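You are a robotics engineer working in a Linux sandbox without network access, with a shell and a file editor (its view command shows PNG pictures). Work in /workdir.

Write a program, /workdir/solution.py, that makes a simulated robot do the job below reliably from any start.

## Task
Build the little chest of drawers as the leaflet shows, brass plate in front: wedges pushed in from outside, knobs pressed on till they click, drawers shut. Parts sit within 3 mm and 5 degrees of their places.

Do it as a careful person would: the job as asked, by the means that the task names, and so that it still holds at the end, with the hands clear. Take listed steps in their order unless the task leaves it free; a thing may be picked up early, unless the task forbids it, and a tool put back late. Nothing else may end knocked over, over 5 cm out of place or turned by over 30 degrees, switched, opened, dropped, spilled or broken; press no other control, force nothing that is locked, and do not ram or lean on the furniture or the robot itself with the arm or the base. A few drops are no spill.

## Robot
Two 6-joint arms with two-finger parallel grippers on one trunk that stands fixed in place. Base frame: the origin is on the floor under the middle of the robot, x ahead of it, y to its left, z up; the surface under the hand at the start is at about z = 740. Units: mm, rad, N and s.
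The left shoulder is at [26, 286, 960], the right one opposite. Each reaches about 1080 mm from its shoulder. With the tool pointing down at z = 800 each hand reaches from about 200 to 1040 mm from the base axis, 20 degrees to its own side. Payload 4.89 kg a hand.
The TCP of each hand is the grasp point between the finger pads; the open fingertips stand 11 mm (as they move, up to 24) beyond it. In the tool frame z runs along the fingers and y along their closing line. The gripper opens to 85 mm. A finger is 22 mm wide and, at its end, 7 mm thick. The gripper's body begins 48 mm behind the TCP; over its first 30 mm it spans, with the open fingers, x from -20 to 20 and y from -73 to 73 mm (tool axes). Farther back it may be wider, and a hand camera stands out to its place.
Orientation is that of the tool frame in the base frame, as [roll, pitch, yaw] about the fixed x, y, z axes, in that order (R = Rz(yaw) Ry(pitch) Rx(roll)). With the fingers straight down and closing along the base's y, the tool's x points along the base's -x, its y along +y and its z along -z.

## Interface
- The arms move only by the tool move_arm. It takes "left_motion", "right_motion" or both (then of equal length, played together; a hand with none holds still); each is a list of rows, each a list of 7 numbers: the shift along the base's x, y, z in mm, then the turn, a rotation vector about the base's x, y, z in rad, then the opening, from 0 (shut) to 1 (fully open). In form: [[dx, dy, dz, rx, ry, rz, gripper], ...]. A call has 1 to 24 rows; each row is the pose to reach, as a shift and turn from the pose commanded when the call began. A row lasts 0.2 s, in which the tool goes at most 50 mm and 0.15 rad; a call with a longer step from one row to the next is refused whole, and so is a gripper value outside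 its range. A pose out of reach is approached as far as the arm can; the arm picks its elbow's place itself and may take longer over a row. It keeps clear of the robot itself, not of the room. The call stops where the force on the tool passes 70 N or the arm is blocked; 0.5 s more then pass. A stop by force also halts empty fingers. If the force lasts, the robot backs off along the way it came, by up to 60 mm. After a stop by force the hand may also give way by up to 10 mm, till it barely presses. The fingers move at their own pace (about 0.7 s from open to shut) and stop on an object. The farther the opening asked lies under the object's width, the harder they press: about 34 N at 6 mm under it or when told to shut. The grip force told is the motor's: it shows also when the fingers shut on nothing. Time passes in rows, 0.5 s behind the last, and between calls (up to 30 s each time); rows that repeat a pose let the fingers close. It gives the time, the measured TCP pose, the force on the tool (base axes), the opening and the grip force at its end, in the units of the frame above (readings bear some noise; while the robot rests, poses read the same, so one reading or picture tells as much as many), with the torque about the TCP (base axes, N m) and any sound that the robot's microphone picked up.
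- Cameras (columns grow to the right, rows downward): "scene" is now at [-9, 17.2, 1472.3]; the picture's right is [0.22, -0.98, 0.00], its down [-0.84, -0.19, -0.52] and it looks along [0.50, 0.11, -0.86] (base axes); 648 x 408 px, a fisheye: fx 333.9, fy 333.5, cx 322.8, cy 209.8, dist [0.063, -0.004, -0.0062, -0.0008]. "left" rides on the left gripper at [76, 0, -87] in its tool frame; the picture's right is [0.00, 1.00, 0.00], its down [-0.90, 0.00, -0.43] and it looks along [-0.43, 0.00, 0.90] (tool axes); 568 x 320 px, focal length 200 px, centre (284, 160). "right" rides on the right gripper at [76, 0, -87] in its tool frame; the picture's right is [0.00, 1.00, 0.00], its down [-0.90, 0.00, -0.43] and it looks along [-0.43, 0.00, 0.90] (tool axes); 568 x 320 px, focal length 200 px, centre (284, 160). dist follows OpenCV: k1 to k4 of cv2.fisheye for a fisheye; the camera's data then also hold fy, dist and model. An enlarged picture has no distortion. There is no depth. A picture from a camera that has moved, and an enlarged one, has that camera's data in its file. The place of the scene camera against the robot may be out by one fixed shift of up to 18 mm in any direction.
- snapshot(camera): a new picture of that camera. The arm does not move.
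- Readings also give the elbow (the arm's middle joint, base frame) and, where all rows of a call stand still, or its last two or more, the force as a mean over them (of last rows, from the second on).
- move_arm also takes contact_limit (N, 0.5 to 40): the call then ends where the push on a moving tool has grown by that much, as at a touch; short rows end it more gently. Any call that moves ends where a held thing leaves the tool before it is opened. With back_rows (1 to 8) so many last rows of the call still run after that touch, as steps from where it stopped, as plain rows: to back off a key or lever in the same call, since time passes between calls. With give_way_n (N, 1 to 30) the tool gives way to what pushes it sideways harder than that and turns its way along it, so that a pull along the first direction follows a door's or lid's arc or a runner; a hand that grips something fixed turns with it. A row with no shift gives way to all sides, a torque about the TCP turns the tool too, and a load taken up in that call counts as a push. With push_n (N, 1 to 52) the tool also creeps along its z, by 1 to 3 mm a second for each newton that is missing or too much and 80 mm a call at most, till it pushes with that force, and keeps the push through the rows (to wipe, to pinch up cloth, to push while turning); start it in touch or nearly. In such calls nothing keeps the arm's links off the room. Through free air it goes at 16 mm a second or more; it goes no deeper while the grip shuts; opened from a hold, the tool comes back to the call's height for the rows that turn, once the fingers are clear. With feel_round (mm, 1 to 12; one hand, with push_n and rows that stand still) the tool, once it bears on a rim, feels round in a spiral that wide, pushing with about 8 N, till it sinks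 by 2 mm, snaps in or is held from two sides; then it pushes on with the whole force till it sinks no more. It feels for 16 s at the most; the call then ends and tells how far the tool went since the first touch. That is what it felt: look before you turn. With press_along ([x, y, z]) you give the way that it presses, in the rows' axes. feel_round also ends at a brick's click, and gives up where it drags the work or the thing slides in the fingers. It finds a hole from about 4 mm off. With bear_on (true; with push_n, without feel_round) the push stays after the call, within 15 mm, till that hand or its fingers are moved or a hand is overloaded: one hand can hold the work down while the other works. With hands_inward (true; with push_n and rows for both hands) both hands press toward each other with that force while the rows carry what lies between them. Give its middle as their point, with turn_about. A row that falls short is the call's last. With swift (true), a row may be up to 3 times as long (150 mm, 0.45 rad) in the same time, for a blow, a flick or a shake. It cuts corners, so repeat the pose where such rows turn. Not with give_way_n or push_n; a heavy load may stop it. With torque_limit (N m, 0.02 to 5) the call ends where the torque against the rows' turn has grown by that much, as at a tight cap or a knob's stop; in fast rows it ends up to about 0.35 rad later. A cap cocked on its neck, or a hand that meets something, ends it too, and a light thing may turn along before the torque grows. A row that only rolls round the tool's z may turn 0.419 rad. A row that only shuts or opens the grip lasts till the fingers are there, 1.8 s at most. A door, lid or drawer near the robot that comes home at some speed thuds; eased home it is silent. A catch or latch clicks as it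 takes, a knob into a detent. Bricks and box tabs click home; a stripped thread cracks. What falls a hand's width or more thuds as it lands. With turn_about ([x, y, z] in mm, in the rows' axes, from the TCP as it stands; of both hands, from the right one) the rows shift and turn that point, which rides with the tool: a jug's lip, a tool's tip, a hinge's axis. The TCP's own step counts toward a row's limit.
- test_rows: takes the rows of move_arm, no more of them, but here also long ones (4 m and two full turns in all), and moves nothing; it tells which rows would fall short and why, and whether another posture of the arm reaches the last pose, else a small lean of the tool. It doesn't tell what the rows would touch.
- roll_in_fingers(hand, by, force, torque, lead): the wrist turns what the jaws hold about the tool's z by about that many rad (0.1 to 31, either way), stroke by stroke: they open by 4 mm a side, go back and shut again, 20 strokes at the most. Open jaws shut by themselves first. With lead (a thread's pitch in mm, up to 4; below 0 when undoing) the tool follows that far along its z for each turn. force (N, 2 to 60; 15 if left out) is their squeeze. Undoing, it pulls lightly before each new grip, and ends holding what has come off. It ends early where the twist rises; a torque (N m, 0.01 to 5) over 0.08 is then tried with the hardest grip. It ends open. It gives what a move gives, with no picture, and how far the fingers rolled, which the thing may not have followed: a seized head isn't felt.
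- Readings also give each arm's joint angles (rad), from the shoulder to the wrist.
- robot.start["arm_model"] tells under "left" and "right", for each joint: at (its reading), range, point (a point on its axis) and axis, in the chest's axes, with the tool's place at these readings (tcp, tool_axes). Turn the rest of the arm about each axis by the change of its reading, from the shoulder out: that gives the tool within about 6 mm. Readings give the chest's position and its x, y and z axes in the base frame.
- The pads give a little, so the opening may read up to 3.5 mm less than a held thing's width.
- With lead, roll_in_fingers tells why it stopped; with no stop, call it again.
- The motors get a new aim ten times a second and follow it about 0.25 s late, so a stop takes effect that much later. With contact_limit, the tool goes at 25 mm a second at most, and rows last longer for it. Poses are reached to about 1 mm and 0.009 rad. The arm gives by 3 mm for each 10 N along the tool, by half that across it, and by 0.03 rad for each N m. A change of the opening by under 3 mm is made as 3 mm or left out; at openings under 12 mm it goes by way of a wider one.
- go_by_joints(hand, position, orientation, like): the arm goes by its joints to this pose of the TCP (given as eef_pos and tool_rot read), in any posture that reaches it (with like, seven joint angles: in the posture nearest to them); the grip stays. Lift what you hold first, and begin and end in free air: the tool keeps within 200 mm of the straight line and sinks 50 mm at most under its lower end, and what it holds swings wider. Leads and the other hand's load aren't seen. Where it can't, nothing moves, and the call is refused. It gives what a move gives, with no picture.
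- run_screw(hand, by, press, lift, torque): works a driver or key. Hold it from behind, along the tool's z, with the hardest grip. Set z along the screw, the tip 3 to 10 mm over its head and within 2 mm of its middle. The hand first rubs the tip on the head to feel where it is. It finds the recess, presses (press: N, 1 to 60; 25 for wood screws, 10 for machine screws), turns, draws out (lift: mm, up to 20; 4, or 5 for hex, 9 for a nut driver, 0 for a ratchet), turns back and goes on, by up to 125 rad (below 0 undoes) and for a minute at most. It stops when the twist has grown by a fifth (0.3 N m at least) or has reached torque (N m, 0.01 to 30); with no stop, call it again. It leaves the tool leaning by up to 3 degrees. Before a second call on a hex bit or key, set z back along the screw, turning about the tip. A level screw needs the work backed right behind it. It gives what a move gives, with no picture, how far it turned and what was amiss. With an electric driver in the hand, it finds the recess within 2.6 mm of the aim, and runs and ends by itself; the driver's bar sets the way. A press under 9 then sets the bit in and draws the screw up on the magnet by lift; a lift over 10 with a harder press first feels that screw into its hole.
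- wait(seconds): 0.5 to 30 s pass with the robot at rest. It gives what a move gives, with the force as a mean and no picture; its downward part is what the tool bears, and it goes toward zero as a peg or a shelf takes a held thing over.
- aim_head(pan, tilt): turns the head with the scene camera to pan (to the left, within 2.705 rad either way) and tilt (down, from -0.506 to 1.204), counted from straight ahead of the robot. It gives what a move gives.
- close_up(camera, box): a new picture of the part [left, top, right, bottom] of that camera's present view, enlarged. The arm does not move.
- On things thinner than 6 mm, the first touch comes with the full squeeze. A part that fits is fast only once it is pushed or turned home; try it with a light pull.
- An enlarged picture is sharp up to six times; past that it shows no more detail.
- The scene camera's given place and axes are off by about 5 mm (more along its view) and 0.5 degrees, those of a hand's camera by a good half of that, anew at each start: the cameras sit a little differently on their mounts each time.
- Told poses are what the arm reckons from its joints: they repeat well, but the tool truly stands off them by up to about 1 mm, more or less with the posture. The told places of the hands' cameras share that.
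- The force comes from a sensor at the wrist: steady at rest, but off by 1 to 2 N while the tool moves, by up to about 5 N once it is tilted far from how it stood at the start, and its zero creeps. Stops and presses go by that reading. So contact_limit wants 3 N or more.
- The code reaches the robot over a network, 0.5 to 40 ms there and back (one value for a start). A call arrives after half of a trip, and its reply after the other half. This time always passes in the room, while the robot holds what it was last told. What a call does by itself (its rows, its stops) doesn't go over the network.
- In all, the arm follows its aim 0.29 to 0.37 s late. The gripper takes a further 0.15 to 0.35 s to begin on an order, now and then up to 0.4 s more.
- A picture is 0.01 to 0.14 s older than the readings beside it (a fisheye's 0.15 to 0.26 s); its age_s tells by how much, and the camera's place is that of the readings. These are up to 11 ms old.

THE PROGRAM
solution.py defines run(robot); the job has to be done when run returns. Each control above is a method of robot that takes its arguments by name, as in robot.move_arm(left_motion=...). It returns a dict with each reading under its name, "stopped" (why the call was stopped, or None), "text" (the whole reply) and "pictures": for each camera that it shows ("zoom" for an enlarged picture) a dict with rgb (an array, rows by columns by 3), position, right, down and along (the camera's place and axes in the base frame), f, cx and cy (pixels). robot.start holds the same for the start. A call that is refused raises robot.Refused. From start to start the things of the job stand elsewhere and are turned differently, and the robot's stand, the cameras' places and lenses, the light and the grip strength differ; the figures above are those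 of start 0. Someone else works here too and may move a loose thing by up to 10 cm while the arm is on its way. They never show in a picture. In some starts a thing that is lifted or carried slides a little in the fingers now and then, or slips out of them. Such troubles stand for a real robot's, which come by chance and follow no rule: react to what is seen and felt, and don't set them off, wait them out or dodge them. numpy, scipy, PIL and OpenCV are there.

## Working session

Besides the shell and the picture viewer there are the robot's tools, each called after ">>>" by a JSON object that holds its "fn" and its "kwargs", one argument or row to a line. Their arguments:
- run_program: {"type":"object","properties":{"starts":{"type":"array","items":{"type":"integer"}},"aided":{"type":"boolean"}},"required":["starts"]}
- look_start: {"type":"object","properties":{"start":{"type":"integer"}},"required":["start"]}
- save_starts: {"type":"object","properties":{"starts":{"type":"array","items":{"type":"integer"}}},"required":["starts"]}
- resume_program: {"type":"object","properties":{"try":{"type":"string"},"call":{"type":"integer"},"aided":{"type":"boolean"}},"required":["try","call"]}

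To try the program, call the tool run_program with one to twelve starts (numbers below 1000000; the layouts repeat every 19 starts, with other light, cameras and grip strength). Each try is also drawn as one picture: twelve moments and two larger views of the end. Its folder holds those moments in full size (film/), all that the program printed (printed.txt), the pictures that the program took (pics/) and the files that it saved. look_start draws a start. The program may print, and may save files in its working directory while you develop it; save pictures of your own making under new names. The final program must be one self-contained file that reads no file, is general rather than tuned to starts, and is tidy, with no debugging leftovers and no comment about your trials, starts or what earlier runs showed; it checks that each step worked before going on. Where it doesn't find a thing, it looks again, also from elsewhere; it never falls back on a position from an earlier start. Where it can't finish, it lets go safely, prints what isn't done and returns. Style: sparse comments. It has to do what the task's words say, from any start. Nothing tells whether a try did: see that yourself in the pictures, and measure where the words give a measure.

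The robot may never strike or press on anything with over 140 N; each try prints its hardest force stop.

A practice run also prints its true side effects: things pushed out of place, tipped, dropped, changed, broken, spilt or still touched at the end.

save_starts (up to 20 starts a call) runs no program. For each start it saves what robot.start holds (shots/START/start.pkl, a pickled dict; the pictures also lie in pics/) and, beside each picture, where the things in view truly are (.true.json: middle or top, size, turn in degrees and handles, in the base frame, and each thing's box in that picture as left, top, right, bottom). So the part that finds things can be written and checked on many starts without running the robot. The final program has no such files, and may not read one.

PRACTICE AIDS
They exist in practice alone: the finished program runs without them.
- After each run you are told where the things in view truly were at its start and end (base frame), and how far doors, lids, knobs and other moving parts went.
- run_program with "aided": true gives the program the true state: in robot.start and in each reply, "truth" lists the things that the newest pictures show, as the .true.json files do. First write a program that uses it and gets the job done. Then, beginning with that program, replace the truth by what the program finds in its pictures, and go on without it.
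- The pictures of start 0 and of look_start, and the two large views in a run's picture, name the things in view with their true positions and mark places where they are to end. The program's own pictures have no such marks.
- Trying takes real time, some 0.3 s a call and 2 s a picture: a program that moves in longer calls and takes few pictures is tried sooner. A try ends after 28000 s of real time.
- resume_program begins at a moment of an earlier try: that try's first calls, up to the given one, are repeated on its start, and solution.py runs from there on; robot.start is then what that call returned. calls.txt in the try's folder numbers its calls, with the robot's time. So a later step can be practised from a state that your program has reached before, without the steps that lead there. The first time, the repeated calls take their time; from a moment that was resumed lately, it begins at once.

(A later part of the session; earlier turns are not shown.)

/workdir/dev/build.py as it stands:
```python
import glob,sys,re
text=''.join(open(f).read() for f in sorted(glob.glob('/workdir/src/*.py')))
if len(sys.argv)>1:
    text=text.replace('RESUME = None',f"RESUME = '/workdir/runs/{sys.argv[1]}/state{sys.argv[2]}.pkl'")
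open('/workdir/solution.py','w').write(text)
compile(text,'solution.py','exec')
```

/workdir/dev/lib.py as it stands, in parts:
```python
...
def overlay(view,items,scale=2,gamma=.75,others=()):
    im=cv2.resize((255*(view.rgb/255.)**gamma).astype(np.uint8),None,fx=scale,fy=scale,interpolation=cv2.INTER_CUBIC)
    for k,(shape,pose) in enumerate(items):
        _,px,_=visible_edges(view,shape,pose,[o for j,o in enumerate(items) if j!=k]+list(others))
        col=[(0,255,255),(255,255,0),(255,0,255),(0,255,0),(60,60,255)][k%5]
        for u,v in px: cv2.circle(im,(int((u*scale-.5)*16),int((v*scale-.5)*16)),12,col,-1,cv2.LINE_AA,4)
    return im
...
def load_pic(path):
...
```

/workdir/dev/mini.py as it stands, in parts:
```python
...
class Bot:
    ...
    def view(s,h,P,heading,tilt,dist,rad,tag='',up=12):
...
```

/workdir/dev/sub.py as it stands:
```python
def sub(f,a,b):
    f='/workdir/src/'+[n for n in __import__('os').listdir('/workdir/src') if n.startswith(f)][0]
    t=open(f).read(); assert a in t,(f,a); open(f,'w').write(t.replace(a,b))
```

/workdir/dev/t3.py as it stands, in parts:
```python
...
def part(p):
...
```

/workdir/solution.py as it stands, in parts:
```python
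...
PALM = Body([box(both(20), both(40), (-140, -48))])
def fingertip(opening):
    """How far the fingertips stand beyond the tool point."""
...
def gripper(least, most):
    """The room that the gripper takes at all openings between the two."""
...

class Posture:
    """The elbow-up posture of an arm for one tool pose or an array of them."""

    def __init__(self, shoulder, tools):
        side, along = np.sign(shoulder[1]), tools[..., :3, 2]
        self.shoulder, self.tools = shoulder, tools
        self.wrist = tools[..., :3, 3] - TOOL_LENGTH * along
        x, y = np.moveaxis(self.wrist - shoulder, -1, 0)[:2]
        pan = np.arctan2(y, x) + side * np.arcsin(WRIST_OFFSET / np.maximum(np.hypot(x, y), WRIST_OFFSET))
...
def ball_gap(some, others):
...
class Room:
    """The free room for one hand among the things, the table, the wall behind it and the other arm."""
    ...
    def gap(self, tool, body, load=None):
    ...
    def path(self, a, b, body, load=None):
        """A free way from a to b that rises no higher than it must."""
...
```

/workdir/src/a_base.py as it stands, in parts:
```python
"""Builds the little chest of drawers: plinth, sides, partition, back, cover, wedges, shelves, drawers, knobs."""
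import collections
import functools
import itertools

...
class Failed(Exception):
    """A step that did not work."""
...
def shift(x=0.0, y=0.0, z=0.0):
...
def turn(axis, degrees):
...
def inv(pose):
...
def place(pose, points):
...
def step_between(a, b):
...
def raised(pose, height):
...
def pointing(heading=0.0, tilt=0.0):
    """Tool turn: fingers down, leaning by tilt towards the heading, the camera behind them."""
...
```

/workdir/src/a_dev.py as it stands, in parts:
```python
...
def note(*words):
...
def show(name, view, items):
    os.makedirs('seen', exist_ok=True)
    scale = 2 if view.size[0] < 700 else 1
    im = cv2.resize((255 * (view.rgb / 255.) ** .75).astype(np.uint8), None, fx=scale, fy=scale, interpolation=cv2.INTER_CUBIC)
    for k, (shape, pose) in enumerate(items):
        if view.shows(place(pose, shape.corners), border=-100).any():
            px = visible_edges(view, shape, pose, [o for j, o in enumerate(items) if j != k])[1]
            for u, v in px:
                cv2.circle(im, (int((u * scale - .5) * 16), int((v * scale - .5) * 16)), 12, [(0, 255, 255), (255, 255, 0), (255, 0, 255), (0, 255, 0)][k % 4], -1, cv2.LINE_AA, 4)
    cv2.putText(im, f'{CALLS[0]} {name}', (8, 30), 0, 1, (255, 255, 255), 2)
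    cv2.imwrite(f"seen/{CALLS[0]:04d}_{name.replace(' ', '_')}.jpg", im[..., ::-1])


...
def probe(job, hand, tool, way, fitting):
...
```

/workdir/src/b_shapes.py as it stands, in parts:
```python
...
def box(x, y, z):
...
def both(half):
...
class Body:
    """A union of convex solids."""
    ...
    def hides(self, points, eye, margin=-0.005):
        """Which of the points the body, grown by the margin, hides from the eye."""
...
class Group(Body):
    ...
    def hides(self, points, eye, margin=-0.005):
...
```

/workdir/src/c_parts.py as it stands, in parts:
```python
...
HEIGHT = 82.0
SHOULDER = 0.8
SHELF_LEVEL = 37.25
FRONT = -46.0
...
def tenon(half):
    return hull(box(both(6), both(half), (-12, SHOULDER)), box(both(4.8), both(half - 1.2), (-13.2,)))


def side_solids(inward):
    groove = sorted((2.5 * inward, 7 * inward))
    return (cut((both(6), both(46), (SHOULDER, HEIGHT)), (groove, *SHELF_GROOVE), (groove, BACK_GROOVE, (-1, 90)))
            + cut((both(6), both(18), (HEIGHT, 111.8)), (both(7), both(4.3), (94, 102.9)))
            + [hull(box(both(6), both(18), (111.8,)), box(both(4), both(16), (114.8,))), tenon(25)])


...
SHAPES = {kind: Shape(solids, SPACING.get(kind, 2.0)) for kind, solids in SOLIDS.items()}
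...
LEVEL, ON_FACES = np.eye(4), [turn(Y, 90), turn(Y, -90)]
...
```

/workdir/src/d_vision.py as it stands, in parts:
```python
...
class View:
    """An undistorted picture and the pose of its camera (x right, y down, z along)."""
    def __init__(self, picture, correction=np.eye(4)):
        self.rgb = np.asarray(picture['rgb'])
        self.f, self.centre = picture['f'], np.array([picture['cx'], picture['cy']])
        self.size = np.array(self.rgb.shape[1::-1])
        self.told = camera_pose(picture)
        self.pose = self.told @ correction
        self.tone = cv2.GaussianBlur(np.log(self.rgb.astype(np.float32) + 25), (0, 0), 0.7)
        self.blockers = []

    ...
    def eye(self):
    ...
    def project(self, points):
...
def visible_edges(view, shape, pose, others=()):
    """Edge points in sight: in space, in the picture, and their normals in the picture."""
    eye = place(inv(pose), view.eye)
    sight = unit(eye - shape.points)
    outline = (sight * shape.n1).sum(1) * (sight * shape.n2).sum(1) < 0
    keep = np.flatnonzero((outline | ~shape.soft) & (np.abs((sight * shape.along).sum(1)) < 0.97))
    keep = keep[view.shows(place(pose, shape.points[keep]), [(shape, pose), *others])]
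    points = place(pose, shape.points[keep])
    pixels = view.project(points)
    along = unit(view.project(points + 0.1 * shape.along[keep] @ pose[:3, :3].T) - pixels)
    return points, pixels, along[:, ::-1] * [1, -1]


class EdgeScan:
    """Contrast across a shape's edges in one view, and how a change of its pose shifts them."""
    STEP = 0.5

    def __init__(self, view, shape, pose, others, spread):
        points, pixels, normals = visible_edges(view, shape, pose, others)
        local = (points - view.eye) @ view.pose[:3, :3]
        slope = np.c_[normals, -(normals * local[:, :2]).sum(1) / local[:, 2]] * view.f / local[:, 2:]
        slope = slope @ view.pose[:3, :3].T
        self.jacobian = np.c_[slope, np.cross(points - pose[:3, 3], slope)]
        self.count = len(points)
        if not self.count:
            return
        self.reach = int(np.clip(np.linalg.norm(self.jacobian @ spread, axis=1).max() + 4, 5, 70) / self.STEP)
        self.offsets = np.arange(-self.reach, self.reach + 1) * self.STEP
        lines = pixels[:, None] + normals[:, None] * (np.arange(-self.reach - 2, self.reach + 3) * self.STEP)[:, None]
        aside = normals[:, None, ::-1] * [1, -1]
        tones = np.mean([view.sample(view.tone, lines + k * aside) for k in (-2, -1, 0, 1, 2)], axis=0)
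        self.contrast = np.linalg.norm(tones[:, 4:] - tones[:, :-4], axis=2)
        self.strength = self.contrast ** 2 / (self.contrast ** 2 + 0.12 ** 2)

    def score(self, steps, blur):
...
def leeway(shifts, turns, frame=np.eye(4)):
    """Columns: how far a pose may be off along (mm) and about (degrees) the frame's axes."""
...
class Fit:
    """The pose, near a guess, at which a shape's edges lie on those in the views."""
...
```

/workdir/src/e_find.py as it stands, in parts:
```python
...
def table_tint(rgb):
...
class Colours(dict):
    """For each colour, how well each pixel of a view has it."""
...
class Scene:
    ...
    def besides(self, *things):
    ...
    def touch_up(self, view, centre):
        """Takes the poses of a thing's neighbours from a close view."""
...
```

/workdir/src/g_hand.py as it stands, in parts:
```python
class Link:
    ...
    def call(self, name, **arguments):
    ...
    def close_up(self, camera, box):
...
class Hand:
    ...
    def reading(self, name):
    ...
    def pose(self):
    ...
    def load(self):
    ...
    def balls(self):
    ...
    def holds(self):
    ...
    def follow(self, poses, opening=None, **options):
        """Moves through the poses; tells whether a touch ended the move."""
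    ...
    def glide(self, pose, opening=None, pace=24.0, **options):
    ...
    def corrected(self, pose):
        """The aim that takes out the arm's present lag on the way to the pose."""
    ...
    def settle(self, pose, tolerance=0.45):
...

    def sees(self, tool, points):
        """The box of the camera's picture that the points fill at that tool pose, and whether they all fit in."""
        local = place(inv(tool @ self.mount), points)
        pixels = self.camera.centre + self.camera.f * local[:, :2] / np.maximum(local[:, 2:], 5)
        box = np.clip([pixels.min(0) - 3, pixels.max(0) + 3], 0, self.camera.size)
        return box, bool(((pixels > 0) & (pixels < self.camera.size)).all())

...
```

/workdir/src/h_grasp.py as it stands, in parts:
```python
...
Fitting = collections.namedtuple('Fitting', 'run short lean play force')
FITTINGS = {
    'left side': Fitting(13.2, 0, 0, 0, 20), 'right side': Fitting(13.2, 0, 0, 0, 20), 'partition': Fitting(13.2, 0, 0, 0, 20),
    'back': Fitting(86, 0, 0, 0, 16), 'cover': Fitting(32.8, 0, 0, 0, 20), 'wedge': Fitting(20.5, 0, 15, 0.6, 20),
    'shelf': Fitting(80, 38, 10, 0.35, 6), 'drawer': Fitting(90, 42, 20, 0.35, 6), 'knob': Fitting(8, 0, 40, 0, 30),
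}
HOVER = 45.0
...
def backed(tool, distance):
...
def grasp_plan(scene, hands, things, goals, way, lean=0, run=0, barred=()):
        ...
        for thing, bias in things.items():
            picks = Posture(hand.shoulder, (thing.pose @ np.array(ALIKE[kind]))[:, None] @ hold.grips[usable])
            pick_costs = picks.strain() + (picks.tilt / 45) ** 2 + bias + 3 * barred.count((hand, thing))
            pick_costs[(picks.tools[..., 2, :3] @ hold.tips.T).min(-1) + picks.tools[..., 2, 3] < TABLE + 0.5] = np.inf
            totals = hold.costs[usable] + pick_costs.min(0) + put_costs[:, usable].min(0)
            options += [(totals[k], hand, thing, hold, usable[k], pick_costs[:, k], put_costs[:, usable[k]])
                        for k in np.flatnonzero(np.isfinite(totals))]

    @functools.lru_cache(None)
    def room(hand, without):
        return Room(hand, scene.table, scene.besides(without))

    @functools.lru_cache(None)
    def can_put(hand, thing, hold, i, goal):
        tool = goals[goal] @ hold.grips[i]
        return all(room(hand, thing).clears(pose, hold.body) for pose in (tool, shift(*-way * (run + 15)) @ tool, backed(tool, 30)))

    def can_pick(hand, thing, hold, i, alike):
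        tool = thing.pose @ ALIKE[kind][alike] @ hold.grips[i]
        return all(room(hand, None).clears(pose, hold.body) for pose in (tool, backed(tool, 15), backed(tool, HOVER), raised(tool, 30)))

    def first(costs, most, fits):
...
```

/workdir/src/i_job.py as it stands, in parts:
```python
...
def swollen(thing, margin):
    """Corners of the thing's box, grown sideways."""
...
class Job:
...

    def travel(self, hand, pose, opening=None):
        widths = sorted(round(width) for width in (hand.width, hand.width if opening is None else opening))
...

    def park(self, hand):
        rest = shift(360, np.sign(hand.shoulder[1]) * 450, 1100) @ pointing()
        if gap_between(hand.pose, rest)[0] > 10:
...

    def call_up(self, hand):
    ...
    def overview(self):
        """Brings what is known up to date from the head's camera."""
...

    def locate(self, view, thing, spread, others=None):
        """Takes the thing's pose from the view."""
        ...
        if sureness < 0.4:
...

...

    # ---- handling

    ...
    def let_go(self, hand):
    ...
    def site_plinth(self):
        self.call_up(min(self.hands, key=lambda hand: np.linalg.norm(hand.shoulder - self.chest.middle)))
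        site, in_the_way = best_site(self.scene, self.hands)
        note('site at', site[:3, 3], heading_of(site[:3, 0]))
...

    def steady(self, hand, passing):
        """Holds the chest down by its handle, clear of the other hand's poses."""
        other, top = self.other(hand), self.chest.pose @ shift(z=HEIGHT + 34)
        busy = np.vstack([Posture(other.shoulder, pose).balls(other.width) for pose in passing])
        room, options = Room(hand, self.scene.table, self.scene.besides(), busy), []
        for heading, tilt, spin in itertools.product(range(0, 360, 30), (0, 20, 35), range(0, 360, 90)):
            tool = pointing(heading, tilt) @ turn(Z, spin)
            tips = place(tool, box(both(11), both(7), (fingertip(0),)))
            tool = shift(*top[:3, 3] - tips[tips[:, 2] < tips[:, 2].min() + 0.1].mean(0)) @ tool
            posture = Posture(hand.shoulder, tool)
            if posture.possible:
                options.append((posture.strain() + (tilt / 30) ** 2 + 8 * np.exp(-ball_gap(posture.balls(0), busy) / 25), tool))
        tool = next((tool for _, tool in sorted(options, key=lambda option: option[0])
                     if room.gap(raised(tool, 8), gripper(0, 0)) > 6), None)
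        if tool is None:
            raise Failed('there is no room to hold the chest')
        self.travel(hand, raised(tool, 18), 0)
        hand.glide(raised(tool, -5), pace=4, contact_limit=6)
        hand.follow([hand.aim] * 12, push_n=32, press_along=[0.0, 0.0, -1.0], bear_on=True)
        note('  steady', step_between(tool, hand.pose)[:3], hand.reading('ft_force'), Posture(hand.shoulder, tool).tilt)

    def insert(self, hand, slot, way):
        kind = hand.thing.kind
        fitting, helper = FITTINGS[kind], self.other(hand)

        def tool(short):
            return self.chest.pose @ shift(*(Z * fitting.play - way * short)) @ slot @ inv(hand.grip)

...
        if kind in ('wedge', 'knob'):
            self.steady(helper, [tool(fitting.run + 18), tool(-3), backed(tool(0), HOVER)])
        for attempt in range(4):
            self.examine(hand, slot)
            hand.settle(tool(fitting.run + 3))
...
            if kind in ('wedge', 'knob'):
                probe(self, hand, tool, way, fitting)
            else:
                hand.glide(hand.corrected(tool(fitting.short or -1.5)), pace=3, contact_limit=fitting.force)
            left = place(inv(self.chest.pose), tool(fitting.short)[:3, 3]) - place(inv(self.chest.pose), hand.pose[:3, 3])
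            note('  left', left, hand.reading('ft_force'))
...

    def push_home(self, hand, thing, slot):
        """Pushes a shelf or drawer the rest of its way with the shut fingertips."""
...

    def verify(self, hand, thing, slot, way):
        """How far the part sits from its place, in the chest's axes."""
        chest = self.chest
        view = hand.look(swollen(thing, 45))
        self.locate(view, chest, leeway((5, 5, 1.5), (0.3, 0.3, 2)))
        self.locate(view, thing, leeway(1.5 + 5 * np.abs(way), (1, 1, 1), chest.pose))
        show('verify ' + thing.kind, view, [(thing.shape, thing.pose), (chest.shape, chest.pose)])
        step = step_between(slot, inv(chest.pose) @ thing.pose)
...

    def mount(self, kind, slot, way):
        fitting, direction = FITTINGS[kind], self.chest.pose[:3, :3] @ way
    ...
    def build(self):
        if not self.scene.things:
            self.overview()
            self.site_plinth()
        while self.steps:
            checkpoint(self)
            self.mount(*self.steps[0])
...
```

>>> {"fn": "run_program", "kwargs": {
  "starts": [13,8]
}}

```text
start 13: the program ran to its end; ended at 179 s after 99 calls; force stops 0; side effects: none; picture: runs/010_start13/film.png
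truly, at the start (base frame, mm): chest plinth middle [618.0, 128.0, 749.0], turned 140.0 degrees; left chest side middle [891.0, 210.0, 813.0], turned -143.0 degrees; right chest side middle [796.0, 137.0, 813.0], turned -143.0 degrees; chest partition middle [843.0, 173.0, 796.0], turned -143.0 degrees; chest backboard middle [893.0, 108.0, 789.0], turned -143.0 degrees; chest shelf middle [335.0, -95.0, 744.0], turned 56.0 degrees; chest shelf middle [453.0, -179.0, 744.0], turned -134.0 degrees; chest cover board middle [805.0, 349.0, 757.0], turned -134.0 degrees; tusk wedge middle [741.0, -50.0, 747.0], turned -103.0 degrees; tusk wedge middle [672.0, -180.0, 747.0], turned 44.0 degrees; small drawer middle [498.0, 79.0, 758.0], turned -128.0 degrees; small drawer middle [382.0, 22.0, 758.0], turned -146.0 degrees; small drawer middle [595.0, -55.0, 758.0], turned -141.0 degrees; small drawer middle [483.0, -92.0, 758.0], turned -124.0 degrees; drawer knob middle [509.0, -228.0, 763.0], turned -127.0 degrees; drawer knob middle [539.0, -251.0, 763.0], turned -127.0 degrees
truly, at the end (base frame, mm): chest plinth middle [648.0, 136.0, 749.0], turned -74.0 degrees; left chest side middle [630.0, 197.0, 809.0], turned -73.0 degrees; right chest side middle [666.0, 74.0, 809.0], turned -74.0 degrees; chest partition middle [642.0, 134.0, 792.0], turned -74.0 degrees; chest backboard middle [680.0, 162.0, 815.0], turned 16.0 degrees; chest shelf middle [335.0, -95.0, 744.0], turned 56.0 degrees; chest shelf middle [453.0, -179.0, 744.0], turned -134.0 degrees; chest cover board middle [805.0, 349.0, 757.0], turned -134.0 degrees; tusk wedge middle [741.0, -50.0, 747.0], turned -103.0 degrees; tusk wedge middle [672.0, -180.0, 747.0], turned 44.0 degrees; small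 drawer middle [498.0, 79.0, 758.0], turned -128.0 degrees; small drawer middle [382.0, 22.0, 758.0], turned -146.0 degrees; small drawer middle [595.0, -55.0, 758.0], turned -141.0 degrees; small drawer middle [483.0, -92.0, 758.0], turned -124.0 degrees; drawer knob middle [509.0, -228.0, 763.0], turned -127.0 degrees; drawer knob middle [539.0, -251.0, 763.0], turned -127.0 degrees
4  0.3]
  down -0.14 [-0.7  0.  -2.2]
  locate plinth 0.8 531 [ 0.71 -0.43 -0.15 -0.02  0.09 -0.13]
== call 29 clock 71.0 real 101: left side
take left side left 0.49 [893.13 208.51 761.42]
  locate left side 0.69 193 [-1.54  1.08  0.61  0.03  0.01 -0.31]
  at grasp [-0.48  0.11 -0.22] [-0.8  1.2 -0.4]
  width 12.1 [-0.6  0.5 -0.5]
  locate left side 0.84 187 [ 0.3  -0.52  0.27  0.09 -0.14  0.15]
  locate plinth 0.8 494 [-0.23 -0.18 -0.15 -0.03  0.05  0.02]
  entry [ 0.4  -0.03 -0.19]
  left [ 0.08 -0.48 -1.01] [-0.8  1.1  4.7]
  locate plinth 0.81 498 [ 0.36 -0.22 -0.01 -0.08  0.02 -0.06]
  locate left side 0.78 202 [-0.07 -0.32  0.43  0.11 -0.16  0.05]
  sits [-0.03 -0.06  1.52  0.22  0.08  0.1 ]
== call 45 clock 96.1 real 142: right side
take right side left 0.14 [796.27 135.95 761.74]
  locate right side 0.72 159 [0.   0.61 0.01 0.03 0.04 0.14]
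  at grasp [-0.45  0.2   0.09] [-0.5  0.9  0.3]
  width 12.1 [-0.5  0.9  0.5]
  locate right side 0.81 131 [-1.04 -0.56  0.47  0.17  0.38  0.02]
  locate plinth 0.77 727 [ 0.17  1.03 -0.15 -0.07  0.05 -0.08]
  entry [-0.36  0.16 -0.11]
  left [-0.66  0.43 -0.78] [-1.3  1.6  4.6]
  locate plinth 0.76 869 [ 0.11 -0.9   0.12 -0.13  0.12  0.11]
  locate right side 0.73 160 [-0.18 -0.26 -0.27  0.27  0.03  0.19]
  sits [ 0.14 -0.5   0.3   0.28  0.26  0.12]
== call 64 clock 123.5 real 186: partition
take partition left 0.2 [843.79 173.29 761.21]
  locate partition 0.82 141 [-0.    0.01  0.22 -0.04  0.04 -0.01]
  at grasp [ 0.54 -0.34  0.06] [-0.5  0.5  0.4]
  width 12.1 [-0.2  1.   0.1]
  locate partition 0.87 130 [ 0.34 -0.47  0.17  0.01 -0.26  0.36]
  locate plinth 0.74 1026 [-0.04 -0.32  0.64  0.35 -0.12 -0.1 ]
  entry [-0.19 -0.07 -0.31]
  left [ 0.1  -0.18  0.21] [-0.8  1.4  1.7]
  locate plinth 0.74 1014 [ 0.03 -0.25 -0.08  0.02 -0.    0.06]
  locate partition 0.86 137 [-0.33 -0.39  0.02  0.04 -0.15 -0.09]
  sits [-0.15 -0.16 -0.11  0.18  0.02  0.18]
== call 80 clock 146.4 real 219: back
take back left 0.73 [893.13 108.63 749.25]
  locate back 0.89 128 [ 0.1  -0.37  0.18 -0.   -0.04 -0.14]
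  at grasp [ 0.19 -0.81 -0.24] [0.5 0.9 0.2]
  width 5.9 [-0.1  1.8  0.8]
  locate back 0.81 101 [-0.62  0.81  3.72  0.39  0.02  0.27]
  locate plinth 0.7 759 [ 0.16 -0.43 -0.5   0.04  0.05  0.08]
  entry [-0.02  0.08 -0.08]
  left [-2.39 -0.65 -1.53] [ 2.2 -4.5  8.3]
  locate plinth 0.69 651 [ 3.1  -2.36  0.21  0.01 -0.13 -1.87]
  locate back 0.36 86 [ 1.17  0.08  3.7   0.02  0.74 -0.26]
Not done: the back is not where it was

start 8: the program ran to its end; ended at 114 s after 68 calls; force stops 0; side effects: chest left is still touched; picture: runs/010_start8/film.png
truly, at the start (base frame, mm): chest plinth middle [659.0, 116.0, 749.0], turned -135.0 degrees; left chest side middle [943.0, 275.0, 813.0], turned -136.0 degrees; right chest side middle [857.0, 192.0, 813.0], turned -136.0 degrees; chest partition middle [900.0, 233.0, 796.0], turned -136.0 degrees; chest backboard middle [957.0, 174.0, 789.0], turned -136.0 degrees; chest shelf middle [308.0, -78.0, 744.0], turned 134.0 degrees; chest shelf middle [424.0, -157.0, 744.0], turned -130.0 degrees; chest cover board middle [759.0, 338.0, 757.0], turned -143.0 degrees; tusk wedge middle [683.0, -7.0, 747.0], turned 138.0 degrees; tusk wedge middle [610.0, -161.0, 747.0], turned -163.0 degrees; small drawer middle [477.0, 110.0, 758.0], turned -134.0 degrees; small drawer middle [425.0, -19.0, 758.0], turned -153.0 degrees; small drawer middle [539.0, -1.0, 758.0], turned -115.0 degrees; small drawer middle [510.0, -106.0, 758.0], turned -125.0 degrees; drawer knob middle [509.0, -210.0, 763.0], turned -144.0 degrees; drawer knob middle [531.0, -241.0, 763.0], turned -144.0 degrees
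truly, at the end (base frame, mm): chest plinth middle [657.0, 115.0, 749.0], turned -132.0 degrees; left chest side middle [698.0, 163.0, 839.0], turned -132.0 degrees; right chest side middle [857.0, 192.0, 813.0], turned -136.0 degrees; chest partition middle [900.0, 233.0, 796.0], turned -136.0 degrees; chest backboard middle [957.0, 174.0, 789.0], turned -136.0 degrees; chest shelf middle [308.0, -78.0, 744.0], turned 134.0 degrees; chest shelf middle [424.0, -157.0, 744.0], turned -130.0 degrees; chest cover board middle [759.0, 338.0, 757.0], turned -143.0 degrees; tusk wedge middle [683.0, -7.0, 747.0], turned 138.0 degrees; tusk wedge middle [610.0, -161.0, 747.0], turned -163.0 degrees; small drawer middle [477.0, 110.0, 758.0], turned -134.0 degrees; small drawer middle [425.0, -19.0, 758.0], turned -153.0 degrees; small drawer middle [539.0, -1.0, 758.0], turned -115.0 degrees; small drawer middle [510.0, -106.0, 758.0], turned -125.0 degrees; drawer knob middle [509.0, -210.0, 763.0], turned -144.0 degrees; drawer knob middle [531.0, -241.0, 763.0], turned -144.0 degrees
missing {}
lens left 4 [ 1.82 -0.41 -4.87 -0.17 -0.01 -0.21] [658.27 115.58 757.96]
site 6.51 []
site at [656. 116. 758.] -131.83
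take plinth left 0.02 [658.27 115.58 757.96]
  locate plinth 0.74 532 [ 0.08 -0.31  0.38  0.01 -0.02 -0.04]
  at grasp [-0.09  0.42 -0.14] [ 0.5 -0.3  0.7]
  width 51.3 [-1.2 -0.5  2.6]
  down 0.44 [ 0.  -0.8 -1.1]
  locate plinth 0.75 532 [-0.23 -1.42  0.49  0.02 -0.04 -0.08]
== call 30 clock 63.7 real 90: left side
take left side left 0.93 [944.36 271.67 761.19]
  locate left side 0.64 209 [-2.18  2.34  0.7   0.07 -0.   -0.06]
  at grasp [-0.26  0.54  0.11] [-0.2  0.6  1.5]
  width 11.9 [0.3 0.4 0.9]
  locate left side 0.81 195 [-1.15  0.63  0.22  0.66  0.05 -0.1 ]
  locate plinth 0.75 494 [-0.16  0.12 -0.38  0.03 -0.02  0.09]
  entry [-0.28 -0.87 -0.05]
  left [  0.52   0.15 -12.05] [0.7 0.1 1.5]
  locate left side 0.8 195 [-0.93  0.26  0.14  0.14  0.59  0.12]
  locate plinth 0.75 492 [ 0.13 -0.04 -0.18  0.01  0.    0.  ]
  entry [0.2  0.35 0.17]
  left [  0.23  -1.44 -12.47] [ 0.8 -0.7  2. ]
  locate left side 0.79 195 [-1.79  1.26  0.48  0.64  0.99  0.11]
  locate plinth 0.76 495 [-0.16  0.19 -0.09 -0.02 -0.03  0.05]
  entry [ 0.2   0.89 -0.21]
  left [  0.69  -0.08 -12.29] [ 0.7 -0.1  1.2]
  locate left side 0.79 195 [-0.23  0.14  0.44 -0.1  -0.03 -0.08]
  locate plinth 0.75 498 [ 0.03 -0.24  0.01 -0.01  0.04 -0.04]
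  entry [ 0.03 -0.26 -0.25]
  left [  0.12  -0.81 -13.15] [ 0.2 -1.5  2.6]
Not done: the left side does not go in
```

```bash
cd /workdir && ls runs/010_start13/seen; cd runs/010_start13/seen; python3 /workdir/dev/mont.py /workdir/pics/m.png 2 900 *inspect_back* *examine_back* *lost*  *examine_partition*; cd ..; python3 -c "
from PIL import Image;import glob
print({Image.open(f).size for f in glob.glob('pics/*.png')})"
```

```text
0008_overview.jpg
0010_calibrate.jpg
0012_calibrate.jpg
0014_calibrate.jpg
0016_calibrate.jpg
0019_inspect_plinth.jpg
0029_inspect_plinth.jpg
0031_inspect_left_side.jpg
0040_examine_left_side.jpg
0045_verify_left_side.jpg
0047_inspect_right_side.jpg
0056_examine_right_side.jpg
0064_verify_right_side.jpg
0066_inspect_partition.jpg
0074_examine_partition.jpg
0080_verify_partition.jpg
0082_inspect_back.jpg
0090_examine_back.jpg
0099_lost_back.jpg
{(568, 320), (648, 648), (648, 408)}
```

View /workdir/pics/m.png

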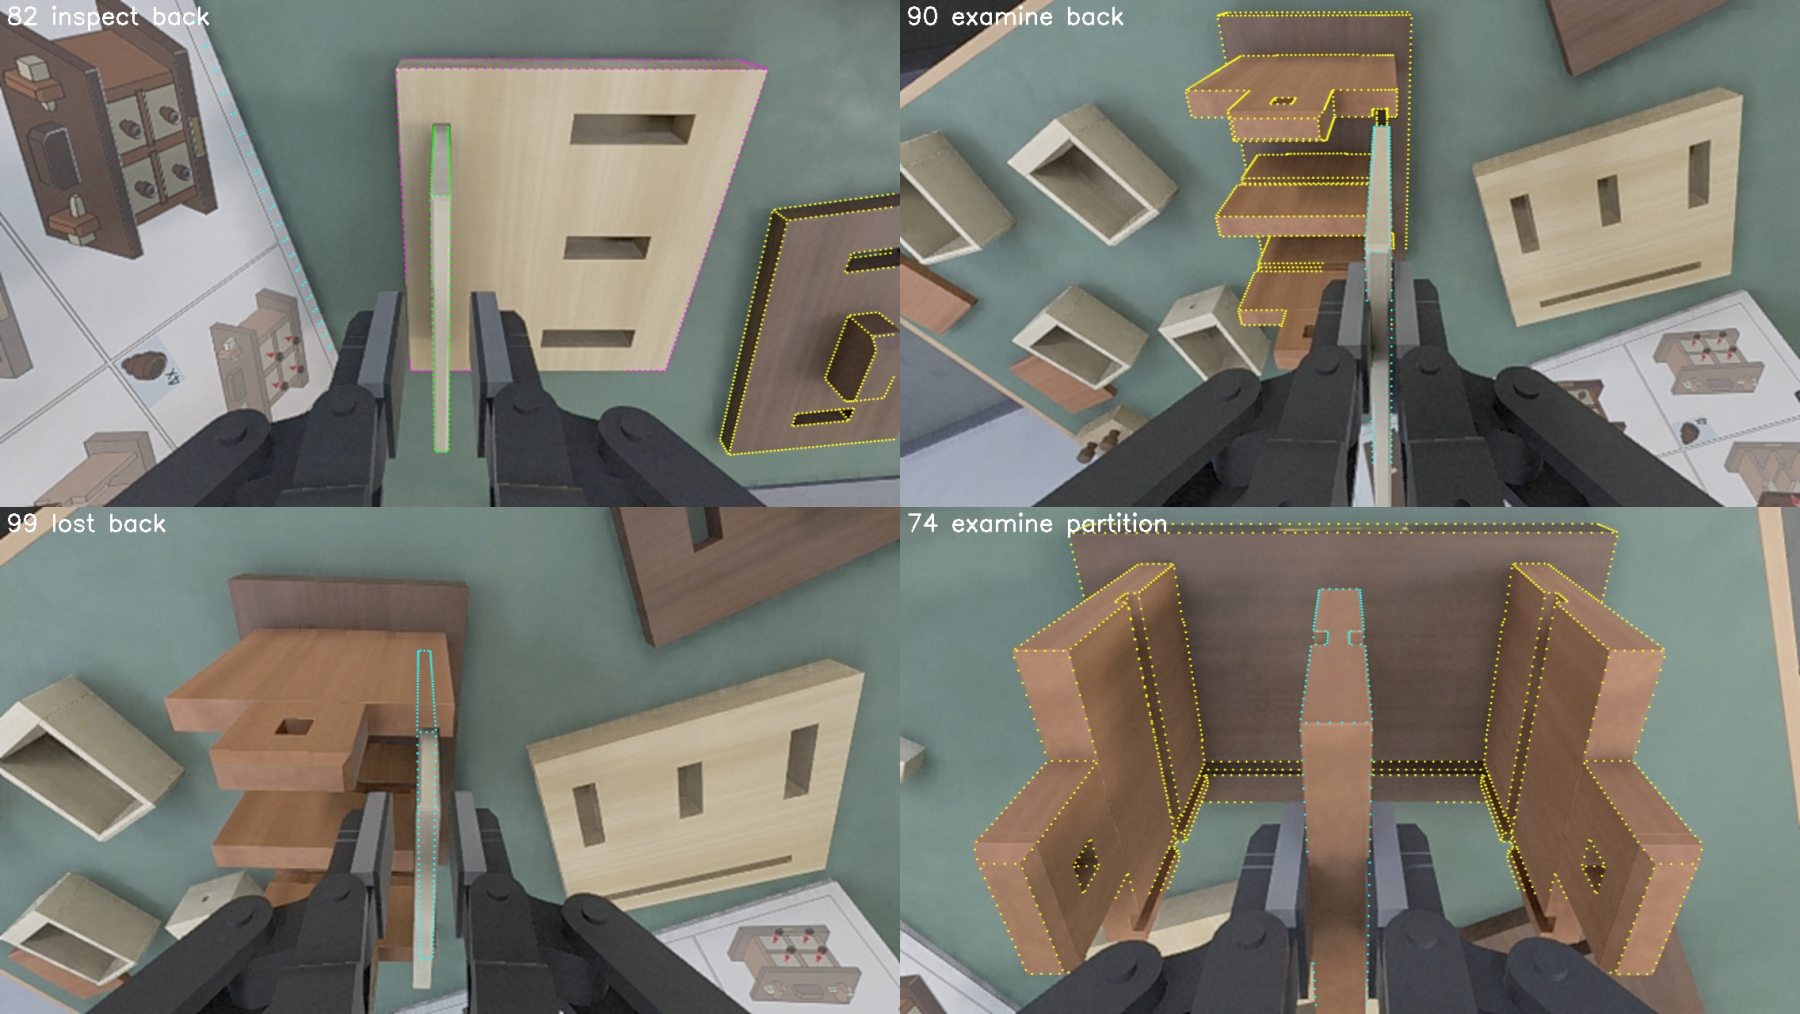

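```bash
cd /workdir && python3 - <<'E'
import sys; sys.path.insert(0,'dev')
from sub import sub
sub('c_',"SHOULDER = 0.8\nSHELF_LEVEL = 37.25","SHOULDER = 1.0\nSHELF_LEVEL = 37.45")
sub('c_',"(-12, SHOULDER)), box(both(4.8), both(half - 1.2), (-13.2,))","(-11.8, SHOULDER)), box(both(4.8), both(half - 1.2), (-13,))")
sub('c_',"111.8","112"); sub('c_',"114.8","115"); sub('c_',"(94, 102.9)","(94.1, 103.1)")
sub('h_',"Fitting(13.2,","Fitting(13,"); sub('h_',"Fitting(32.8,","Fitting(33,")
sub('a_base',"import collections\n","import collections\nimport copy\n")
sub('d_',"self.tone = cv2.GaussianBlur(np.log(self.rgb.astype(np.float32) + 25), (0, 0), 0.7)","self.tone = cv2.GaussianBlur(self.rgb.astype(np.float32), (0, 0), 0.7)")
sub('d_',"""        self.contrast = np.linalg.norm(tones[:, 4:] - tones[:, :-4], axis=2)
        self.strength = self.contrast ** 2 / (self.contrast ** 2 + 0.12 ** 2)
""","""        rise = tones[:, 4:] - tones[:, :-4]
        self.contrast = np.linalg.norm(rise, axis=2)
        relative = ((rise / (tones[:, :-4] + rise / 2 + 25)) ** 2).sum(2)
        self.strength = relative / (relative + 0.12 ** 2)
""")
sub('d_','''    """Edge points in sight: in space, in the picture, and their normals in the picture."""''','''    """Edge points in sight: their pixels, their normals in the picture, and how a step of the pose shifts them."""''')
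sub('d_',"""    return points, pixels, along[:, ::-1] * [1, -1]
""","""    normals, local = along[:, ::-1] * [1, -1], (points - view.eye) @ view.pose[:3, :3]
    slope = (np.c_[normals, -(normals * local[:, :2]).sum(1) / local[:, 2]] * view.f / local[:, 2:]) @ view.pose[:3, :3].T
    return pixels, normals, np.c_[slope, np.cross(points - pose[:3, 3], slope)]


def doubt_left(views, shape, pose, others):
    \"\"\"A measure, in mm, of how loosely the edges that the views would show fix the shape's pose.\"\"\"
    slopes = np.vstack([visible_edges(view, shape, pose, others)[2] for view in views]) / np.repeat([1, shape.radius], 3)
    return np.sqrt(np.trace(np.linalg.inv(slopes.T @ slopes + 0.1 * np.eye(6))))
""")
sub('d_',"""        points, pixels, normals = visible_edges(view, shape, pose, others)
        local = (points - view.eye) @ view.pose[:3, :3]
        slope = np.c_[normals, -(normals * local[:, :2]).sum(1) / local[:, 2]] * view.f / local[:, 2:]
        slope = slope @ view.pose[:3, :3].T
        self.jacobian = np.c_[slope, np.cross(points - pose[:3, 3], slope)]
        self.count = len(points)
""","""        pixels, normals, self.jacobian = visible_edges(view, shape, pose, others)
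        self.count = len(pixels)
""")
sub('d_','''"""Contrast across a shape's edges in one view, and how a change of its pose shifts them."""''','''"""Contrast across a shape's edges in one view."""''')
sub('a_dev',"if j != k])[1]","if j != k])[0]")
t=open('dev/lib.py').read().replace("_,px,_=visible_edges","px,_,_=visible_edges"); open('dev/lib.py','w').write(t)
E
cat > dev/t12.py <<'E'
from lib import *
run='runs/010_start13'
import glob
pics=sorted(glob.glob(run+'/pics/*zoom.png'))
st=pickle.load(open(run+'/state45.pkl','rb'))
chest=[p for k,p in st['things'] if k=='plinth'][0]
for i in (12,13,15):
    v=View(load_pic(pics[i][:-4]),st['hands'][0]['lens'])
    for mode in (0,1):
        if mode: v.tone=cv2.GaussianBlur(np.log(v.rgb.astype(np.float32)+25)*100-250,(0,0),.7)
        f=Fit([v],SHAPES['plinth'],chest,leeway((3,3,3),(.3,.3,2)),[(SHAPES['left side'],chest@shift(-64))])
        L=Fit([v],SHAPES['left side'],f.pose@shift(-64),leeway((2,4,4),(3,1,1),chest),[(SHAPES['plinth'],f.pose)])
        print(i,mode,round(f.match,2),f.pose[:3,3],round(L.match,2),L.count,step_between(shift(-64),inv(f.pose)@L.pose)*[1,1,1,57,57,57])
E
python3 dev/t12.py
```

```text
12 0 0.81 [644.8  139.21 757.75] 0.79 203 [0.13 0.04 0.95 0.17 0.08 0.01]
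12 1 0.65 [644.87 139.17 757.63] 0.61 203 [ 0.07 -0.04  1.23  0.18  0.07  0.03]
13 0 0.78 [644.56 138.44 757.64] 0.0 0 [ 0. -0.  0.  0.  0.  0.]
13 1 0.66 [644.58 138.45 757.67] 0.0 0 [-0.  0.  0.  0.  0.  0.]
15 0 0.63 [644.67 138.76 757.47] 0.78 475 [ 0.59  0.2  -0.   -0.14 -0.35  0.27]
15 1 0.48 [644.66 138.82 757.32] 0.61 475 [ 0.61  0.21  0.06 -0.17 -0.35  0.27]
```

```bash
cd /workdir && python3 - <<'E'
import sys,re; sys.path.insert(0,'dev')
from sub import sub
t=open('src/g_hand.py').read()
a=t.index("    def sees(self")
t=t[:a]+'''    def equip(self, view, tool):
        """Notes in the view where the tool is and what it hides."""
        view.tool = tool
        view.blockers = [(fingers(round(self.width)), tool, 0.3), (PALM, tool, 0.0)]
        return view

    def imagined(self, tool):
        """The camera's view from that tool pose, with no picture in it."""
        view = copy.copy(self.camera)
        view.pose = tool @ self.mount
        return self.equip(view, tool)

    def look(self, points=None):
        """A picture, enlarged to the points if there are any."""
        if points is None:
            picture = self.link.call('snapshot', camera=self.name)['pictures'][self.name]
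        else:
            pixels, size = self.imagined(self.pose).project(points), self.camera.size
            box = np.clip([pixels.min(0) - 3, pixels.max(0) + 3], 0, size)
            half = np.maximum((box[1] - box[0]) / 2, size / 11)
            middle = np.clip(box.mean(0), half, size - half)
            picture = self.link.close_up(self.name, np.r_[middle - half, middle + half])
        view = View(picture, LEVEL if self.lens is None else self.lens)
        if self.tint is None:
            self.tint = table_tint(view.rgb)
        view.colours = Colours(view, self.tint)
        return self.equip(view, view.told @ inv(self.mount))
'''
open('src/g_hand.py','w').write(t)
sub('f_','''class Posture:''','''@functools.lru_cache(None)
def fingers(opening):
    return Body(gripper(opening, opening).solids[3:])


class Posture:''')

t=open('src/i_job.py').read()
a,b=t.index("    def locate(self"),t.index("    # ---- handling")
t=t[:a]+'''    def locate(self, views, thing, spread, others=None):
        """The thing's pose in the views."""
        others = self.scene.besides(thing) if others is None else others
        fit = Fit(views, thing.shape, thing.pose, spread, others)
        sureness = max(self.scene.sureness(view, thing, fit, others) for view in views)
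        note('  locate', thing.kind, len(views), sureness, fit.count, step_between(thing.pose, fit.pose) * [1, 1, 1, 57, 57, 57])
        if sureness < 0.4:
            for view in views:
                show('lost ' + thing.kind + str(views.index(view)), view, [(thing.shape, fit.pose)] + others)
            raise Failed(f'the {thing.kind} is not where it was')
        return fit.pose

    def inspect(self, hand, thing):
        view = hand.look(swollen(thing, 30))
        spin = (0.3, 0.3, 0 if thing.kind == 'knob' and thing.pose[2, 2] > 0.9 else 8)
        thing.pose = self.locate([view], thing, leeway((7, 7, 1.5), spin))
        self.scene.touch_up(view, thing)
        show('inspect ' + thing.kind, view, self.scene.besides())

    def room_beside(self, hand, passing):
        """The room that is left for the hand while the other one passes through the poses."""
        other = self.other(hand)
        busy = np.vstack([Posture(other.shoulder, pose).balls(other.width + 10) for pose in passing])
        return Room(hand, self.scene.table, self.scene.besides() + [(other.thing.shape, other.pose @ other.grip)], busy)

    def watch(self, hand, passing):
        """Takes the hand to where its camera best adds to what the other one sees of the part that it holds."""
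        worker, room = self.other(hand), self.room_beside(hand, passing)
        shape, pose, own = worker.thing.shape, worker.pose @ worker.grip, worker.imagined(worker.pose)
        point, options = place(pose, shape.middle) - 0.3 * shape.radius * Z, []
        for heading, (tilt, above), distance in itertools.product(range(0, 360, 20), ((0, 10), (15, 15), (30, 20)), (230, 310)):
            tool = pointing(heading, tilt)
            sight = place(tool @ turn(Y, -25 - above), Z)
            tool = shift(*(point - distance * sight - place(tool, hand.mount[:3, 3]))) @ tool
            strain = Posture(hand.shoulder, tool).strain()
            if strain < 2.5 and room.gap(tool, hand.body) > 18:
                view = hand.imagined(tool)
                view.blockers.append((worker.body, worker.pose, 0.0))
                doubts = (doubt_left([own, view], shape, pose, self.scene.besides()),
                          doubt_left([view], SHAPES['plinth'], self.chest.pose, self.scene.besides(self.chest) + [(shape, pose)]))
                options.append((np.log(doubts[0]) + 0.5 * np.log(doubts[1]) + 0.15 * strain, heading, tilt, distance, doubts, tool))
        for *why, tool in sorted(options, key=lambda option: option[0])[:5]:
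            try:
                path = self.route(hand, tool)
            except Failed:
                continue
            note('  watch', len(options), np.hstack(why))
            return hand.follow(path)
        raise Failed(f'the {hand.name} hand cannot get a view of the {worker.thing.kind}')

    def measure(self, hand, thing, slot, spread):
        """Takes the poses of the chest and of a part at it from the pictures of both hands."""
        chest, watcher = self.chest, self.other(hand)
        near = place(chest.pose @ slot, thing.shape.corners)
        around = place(chest.pose, chest.shape.points)
        points = np.vstack([place(thing.pose, thing.shape.corners), near, around[cdist(around, near).min(1) < 45]])
        own, second = hand.look(points), watcher.look(points)
        second.blockers.append((hand.body, own.tool, 0.0))
        own.blockers.append((watcher.body, second.tool, 0.0))
        others = self.scene.besides(chest, thing) + [(thing.shape, thing.pose)]
        chest.pose = self.locate([own], chest, leeway((4, 4, 1), (0.2, 0.2, 2)), others)
        second.pose = chest.pose @ inv(self.locate([second], chest, leeway((5, 5, 4), (0.5, 0.5, 1)), others)) @ second.pose
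        thing.pose = self.locate([own, second], thing, spread)
        for view in (own, second):
            show(f'{thing.kind} {"own" if view is own else "second"}', view, [(thing.shape, thing.pose), (chest.shape, chest.pose)])
        return own.tool

    def examine(self, hand, slot):
        """Measures how the fingers hold the part."""
        hand.thing.pose = hand.pose @ hand.grip
        tool = self.measure(hand, hand.thing, slot, leeway((9, 0.9, 9), (0.7, 7, 0.7), hand.pose))
        hand.grip = inv(tool) @ hand.thing.pose

'''+t[b:]
a,b=t.index("    def travel(self"),t.index("    def park(")
t=t[:a]+'''    def route(self, hand, pose, opening=None):
        widths = sorted(round(width) for width in (hand.width, hand.width if opening is None else opening))
        return self.room(hand).path(hand.aim, pose, gripper(*widths), hand.load) + [pose]

    def travel(self, hand, pose, opening=None):
        hand.follow(self.route(hand, pose, opening), opening)

'''+t[b:]
a,b=t.index("    def steady(self"),t.index("    def push_home(")
t=t[:a]+'''    def steady(self, hand, passing):
        """Holds the chest down by its handle, clear of the other hand's poses."""
        top, room, options = self.chest.pose @ shift(z=HEIGHT + 34), self.room_beside(hand, passing), []
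        for heading, tilt, spin in itertools.product(range(0, 360, 30), (0, 20, 35), range(0, 360, 90)):
            tool = pointing(heading, tilt) @ turn(Z, spin)
            tips = place(tool, box(both(11), both(7), (fingertip(0),)))
            tool = shift(*top[:3, 3] - tips[tips[:, 2] < tips[:, 2].min() + 0.1].mean(0)) @ tool
            posture = Posture(hand.shoulder, tool)
            if posture.possible:
                crowding = 8 * np.exp(-ball_gap(posture.balls(0), room.other_arm) / 25)
                options.append((posture.strain() + (tilt / 30) ** 2 + crowding, tool))
        tool = next((tool for _, tool in sorted(options, key=lambda option: option[0])
                     if room.gap(raised(tool, 8), gripper(0, 0)) > 6), None)
        if tool is None:
            raise Failed('there is no room to hold the chest')
        self.travel(hand, raised(tool, 18), 0)
        hand.glide(raised(tool, -5), pace=4, contact_limit=6)
        hand.follow([hand.aim] * 12, push_n=32, press_along=[0.0, 0.0, -1.0], bear_on=True)
        note('  steady', step_between(tool, hand.pose)[:3], hand.reading('ft_force'), Posture(hand.shoulder, tool).tilt)

    def offset(self, thing, slot):
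        """Shift and turn of the thing from the slot, in the chest's axes."""
        return step_between(slot, inv(self.chest.pose) @ thing.pose)

    def insert(self, hand, slot, way):
        thing, helper = hand.thing, self.other(hand)
        fitting, firm = FITTINGS[thing.kind], thing.kind in ('wedge', 'knob')

        def tool(short):
            return self.chest.pose @ shift(*(Z * fitting.play - way * short)) @ slot @ inv(hand.grip)

        self.travel(hand, tool(fitting.run + 18))
        passing = [tool(fitting.run + 18), tool(fitting.short), backed(tool(fitting.short), HOVER)]
        for attempt in range(4):
            if firm or not attempt:
                self.watch(helper, passing)
            self.examine(hand, slot)
            if firm:
                self.steady(helper, passing)
            hand.settle(tool(fitting.run + 3))
            note('  entry', place(inv(self.chest.pose), hand.pose[:3, 3]) - place(inv(self.chest.pose), tool(fitting.run + 3)[:3, 3]))
            if firm:
                probe(self, hand, tool, way, fitting)
            else:
                hand.glide(hand.corrected(tool(fitting.short or -1.5)), pace=3, contact_limit=fitting.force)
            thing.pose = hand.pose @ hand.grip
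            note('  left', self.offset(thing, slot) * [1, 1, 1, 57, 57, 57], hand.reading('ft_force'))
            if firm:
                helper.glide(raised(helper.pose, 30), pace=10)
                self.watch(helper, passing)
            self.examine(hand, slot)
            note('  seen', self.offset(thing, slot) * [1, 1, 1, 57, 57, 57])
            if -self.offset(thing, slot)[:3] @ way < fitting.short + 1.5:
                return self.let_go(hand)
            hand.glide(shift(*self.chest.pose[:3, :3] @ way * -(self.offset(thing, slot)[:3] @ way + fitting.run + 12)) @ hand.aim, pace=6)
        raise Failed(f'the {thing.kind} does not go in')

'''+t[b:]
a,b=t.index("    def verify(self"),t.index("    def mount(")
t=t[:a]+'''    def verify(self, hand, thing, slot, way):
        """How far the part sits from its place, in the chest's axes."""
        self.measure(hand, thing, slot, leeway(1.5 + 5 * np.abs(way), (1, 1, 1), self.chest.pose))
        note('  sits', self.offset(thing, slot) * [1, 1, 1, 57, 57, 57])
        return self.offset(thing, slot)

'''+t[b:]
open('src/i_job.py','w').write(t)
sub('i_','''        if not self.scene.things:
            self.overview()
''','''        if not self.scene.things:
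            self.overview()
            for hand in self.hands:
                self.call_up(hand)
''')
sub('i_','''        self.call_up(min(self.hands, key=lambda hand: np.linalg.norm(hand.shoulder - self.chest.middle)))
''','')
E
python3 dev/build.py
```

```text
(no output)
```

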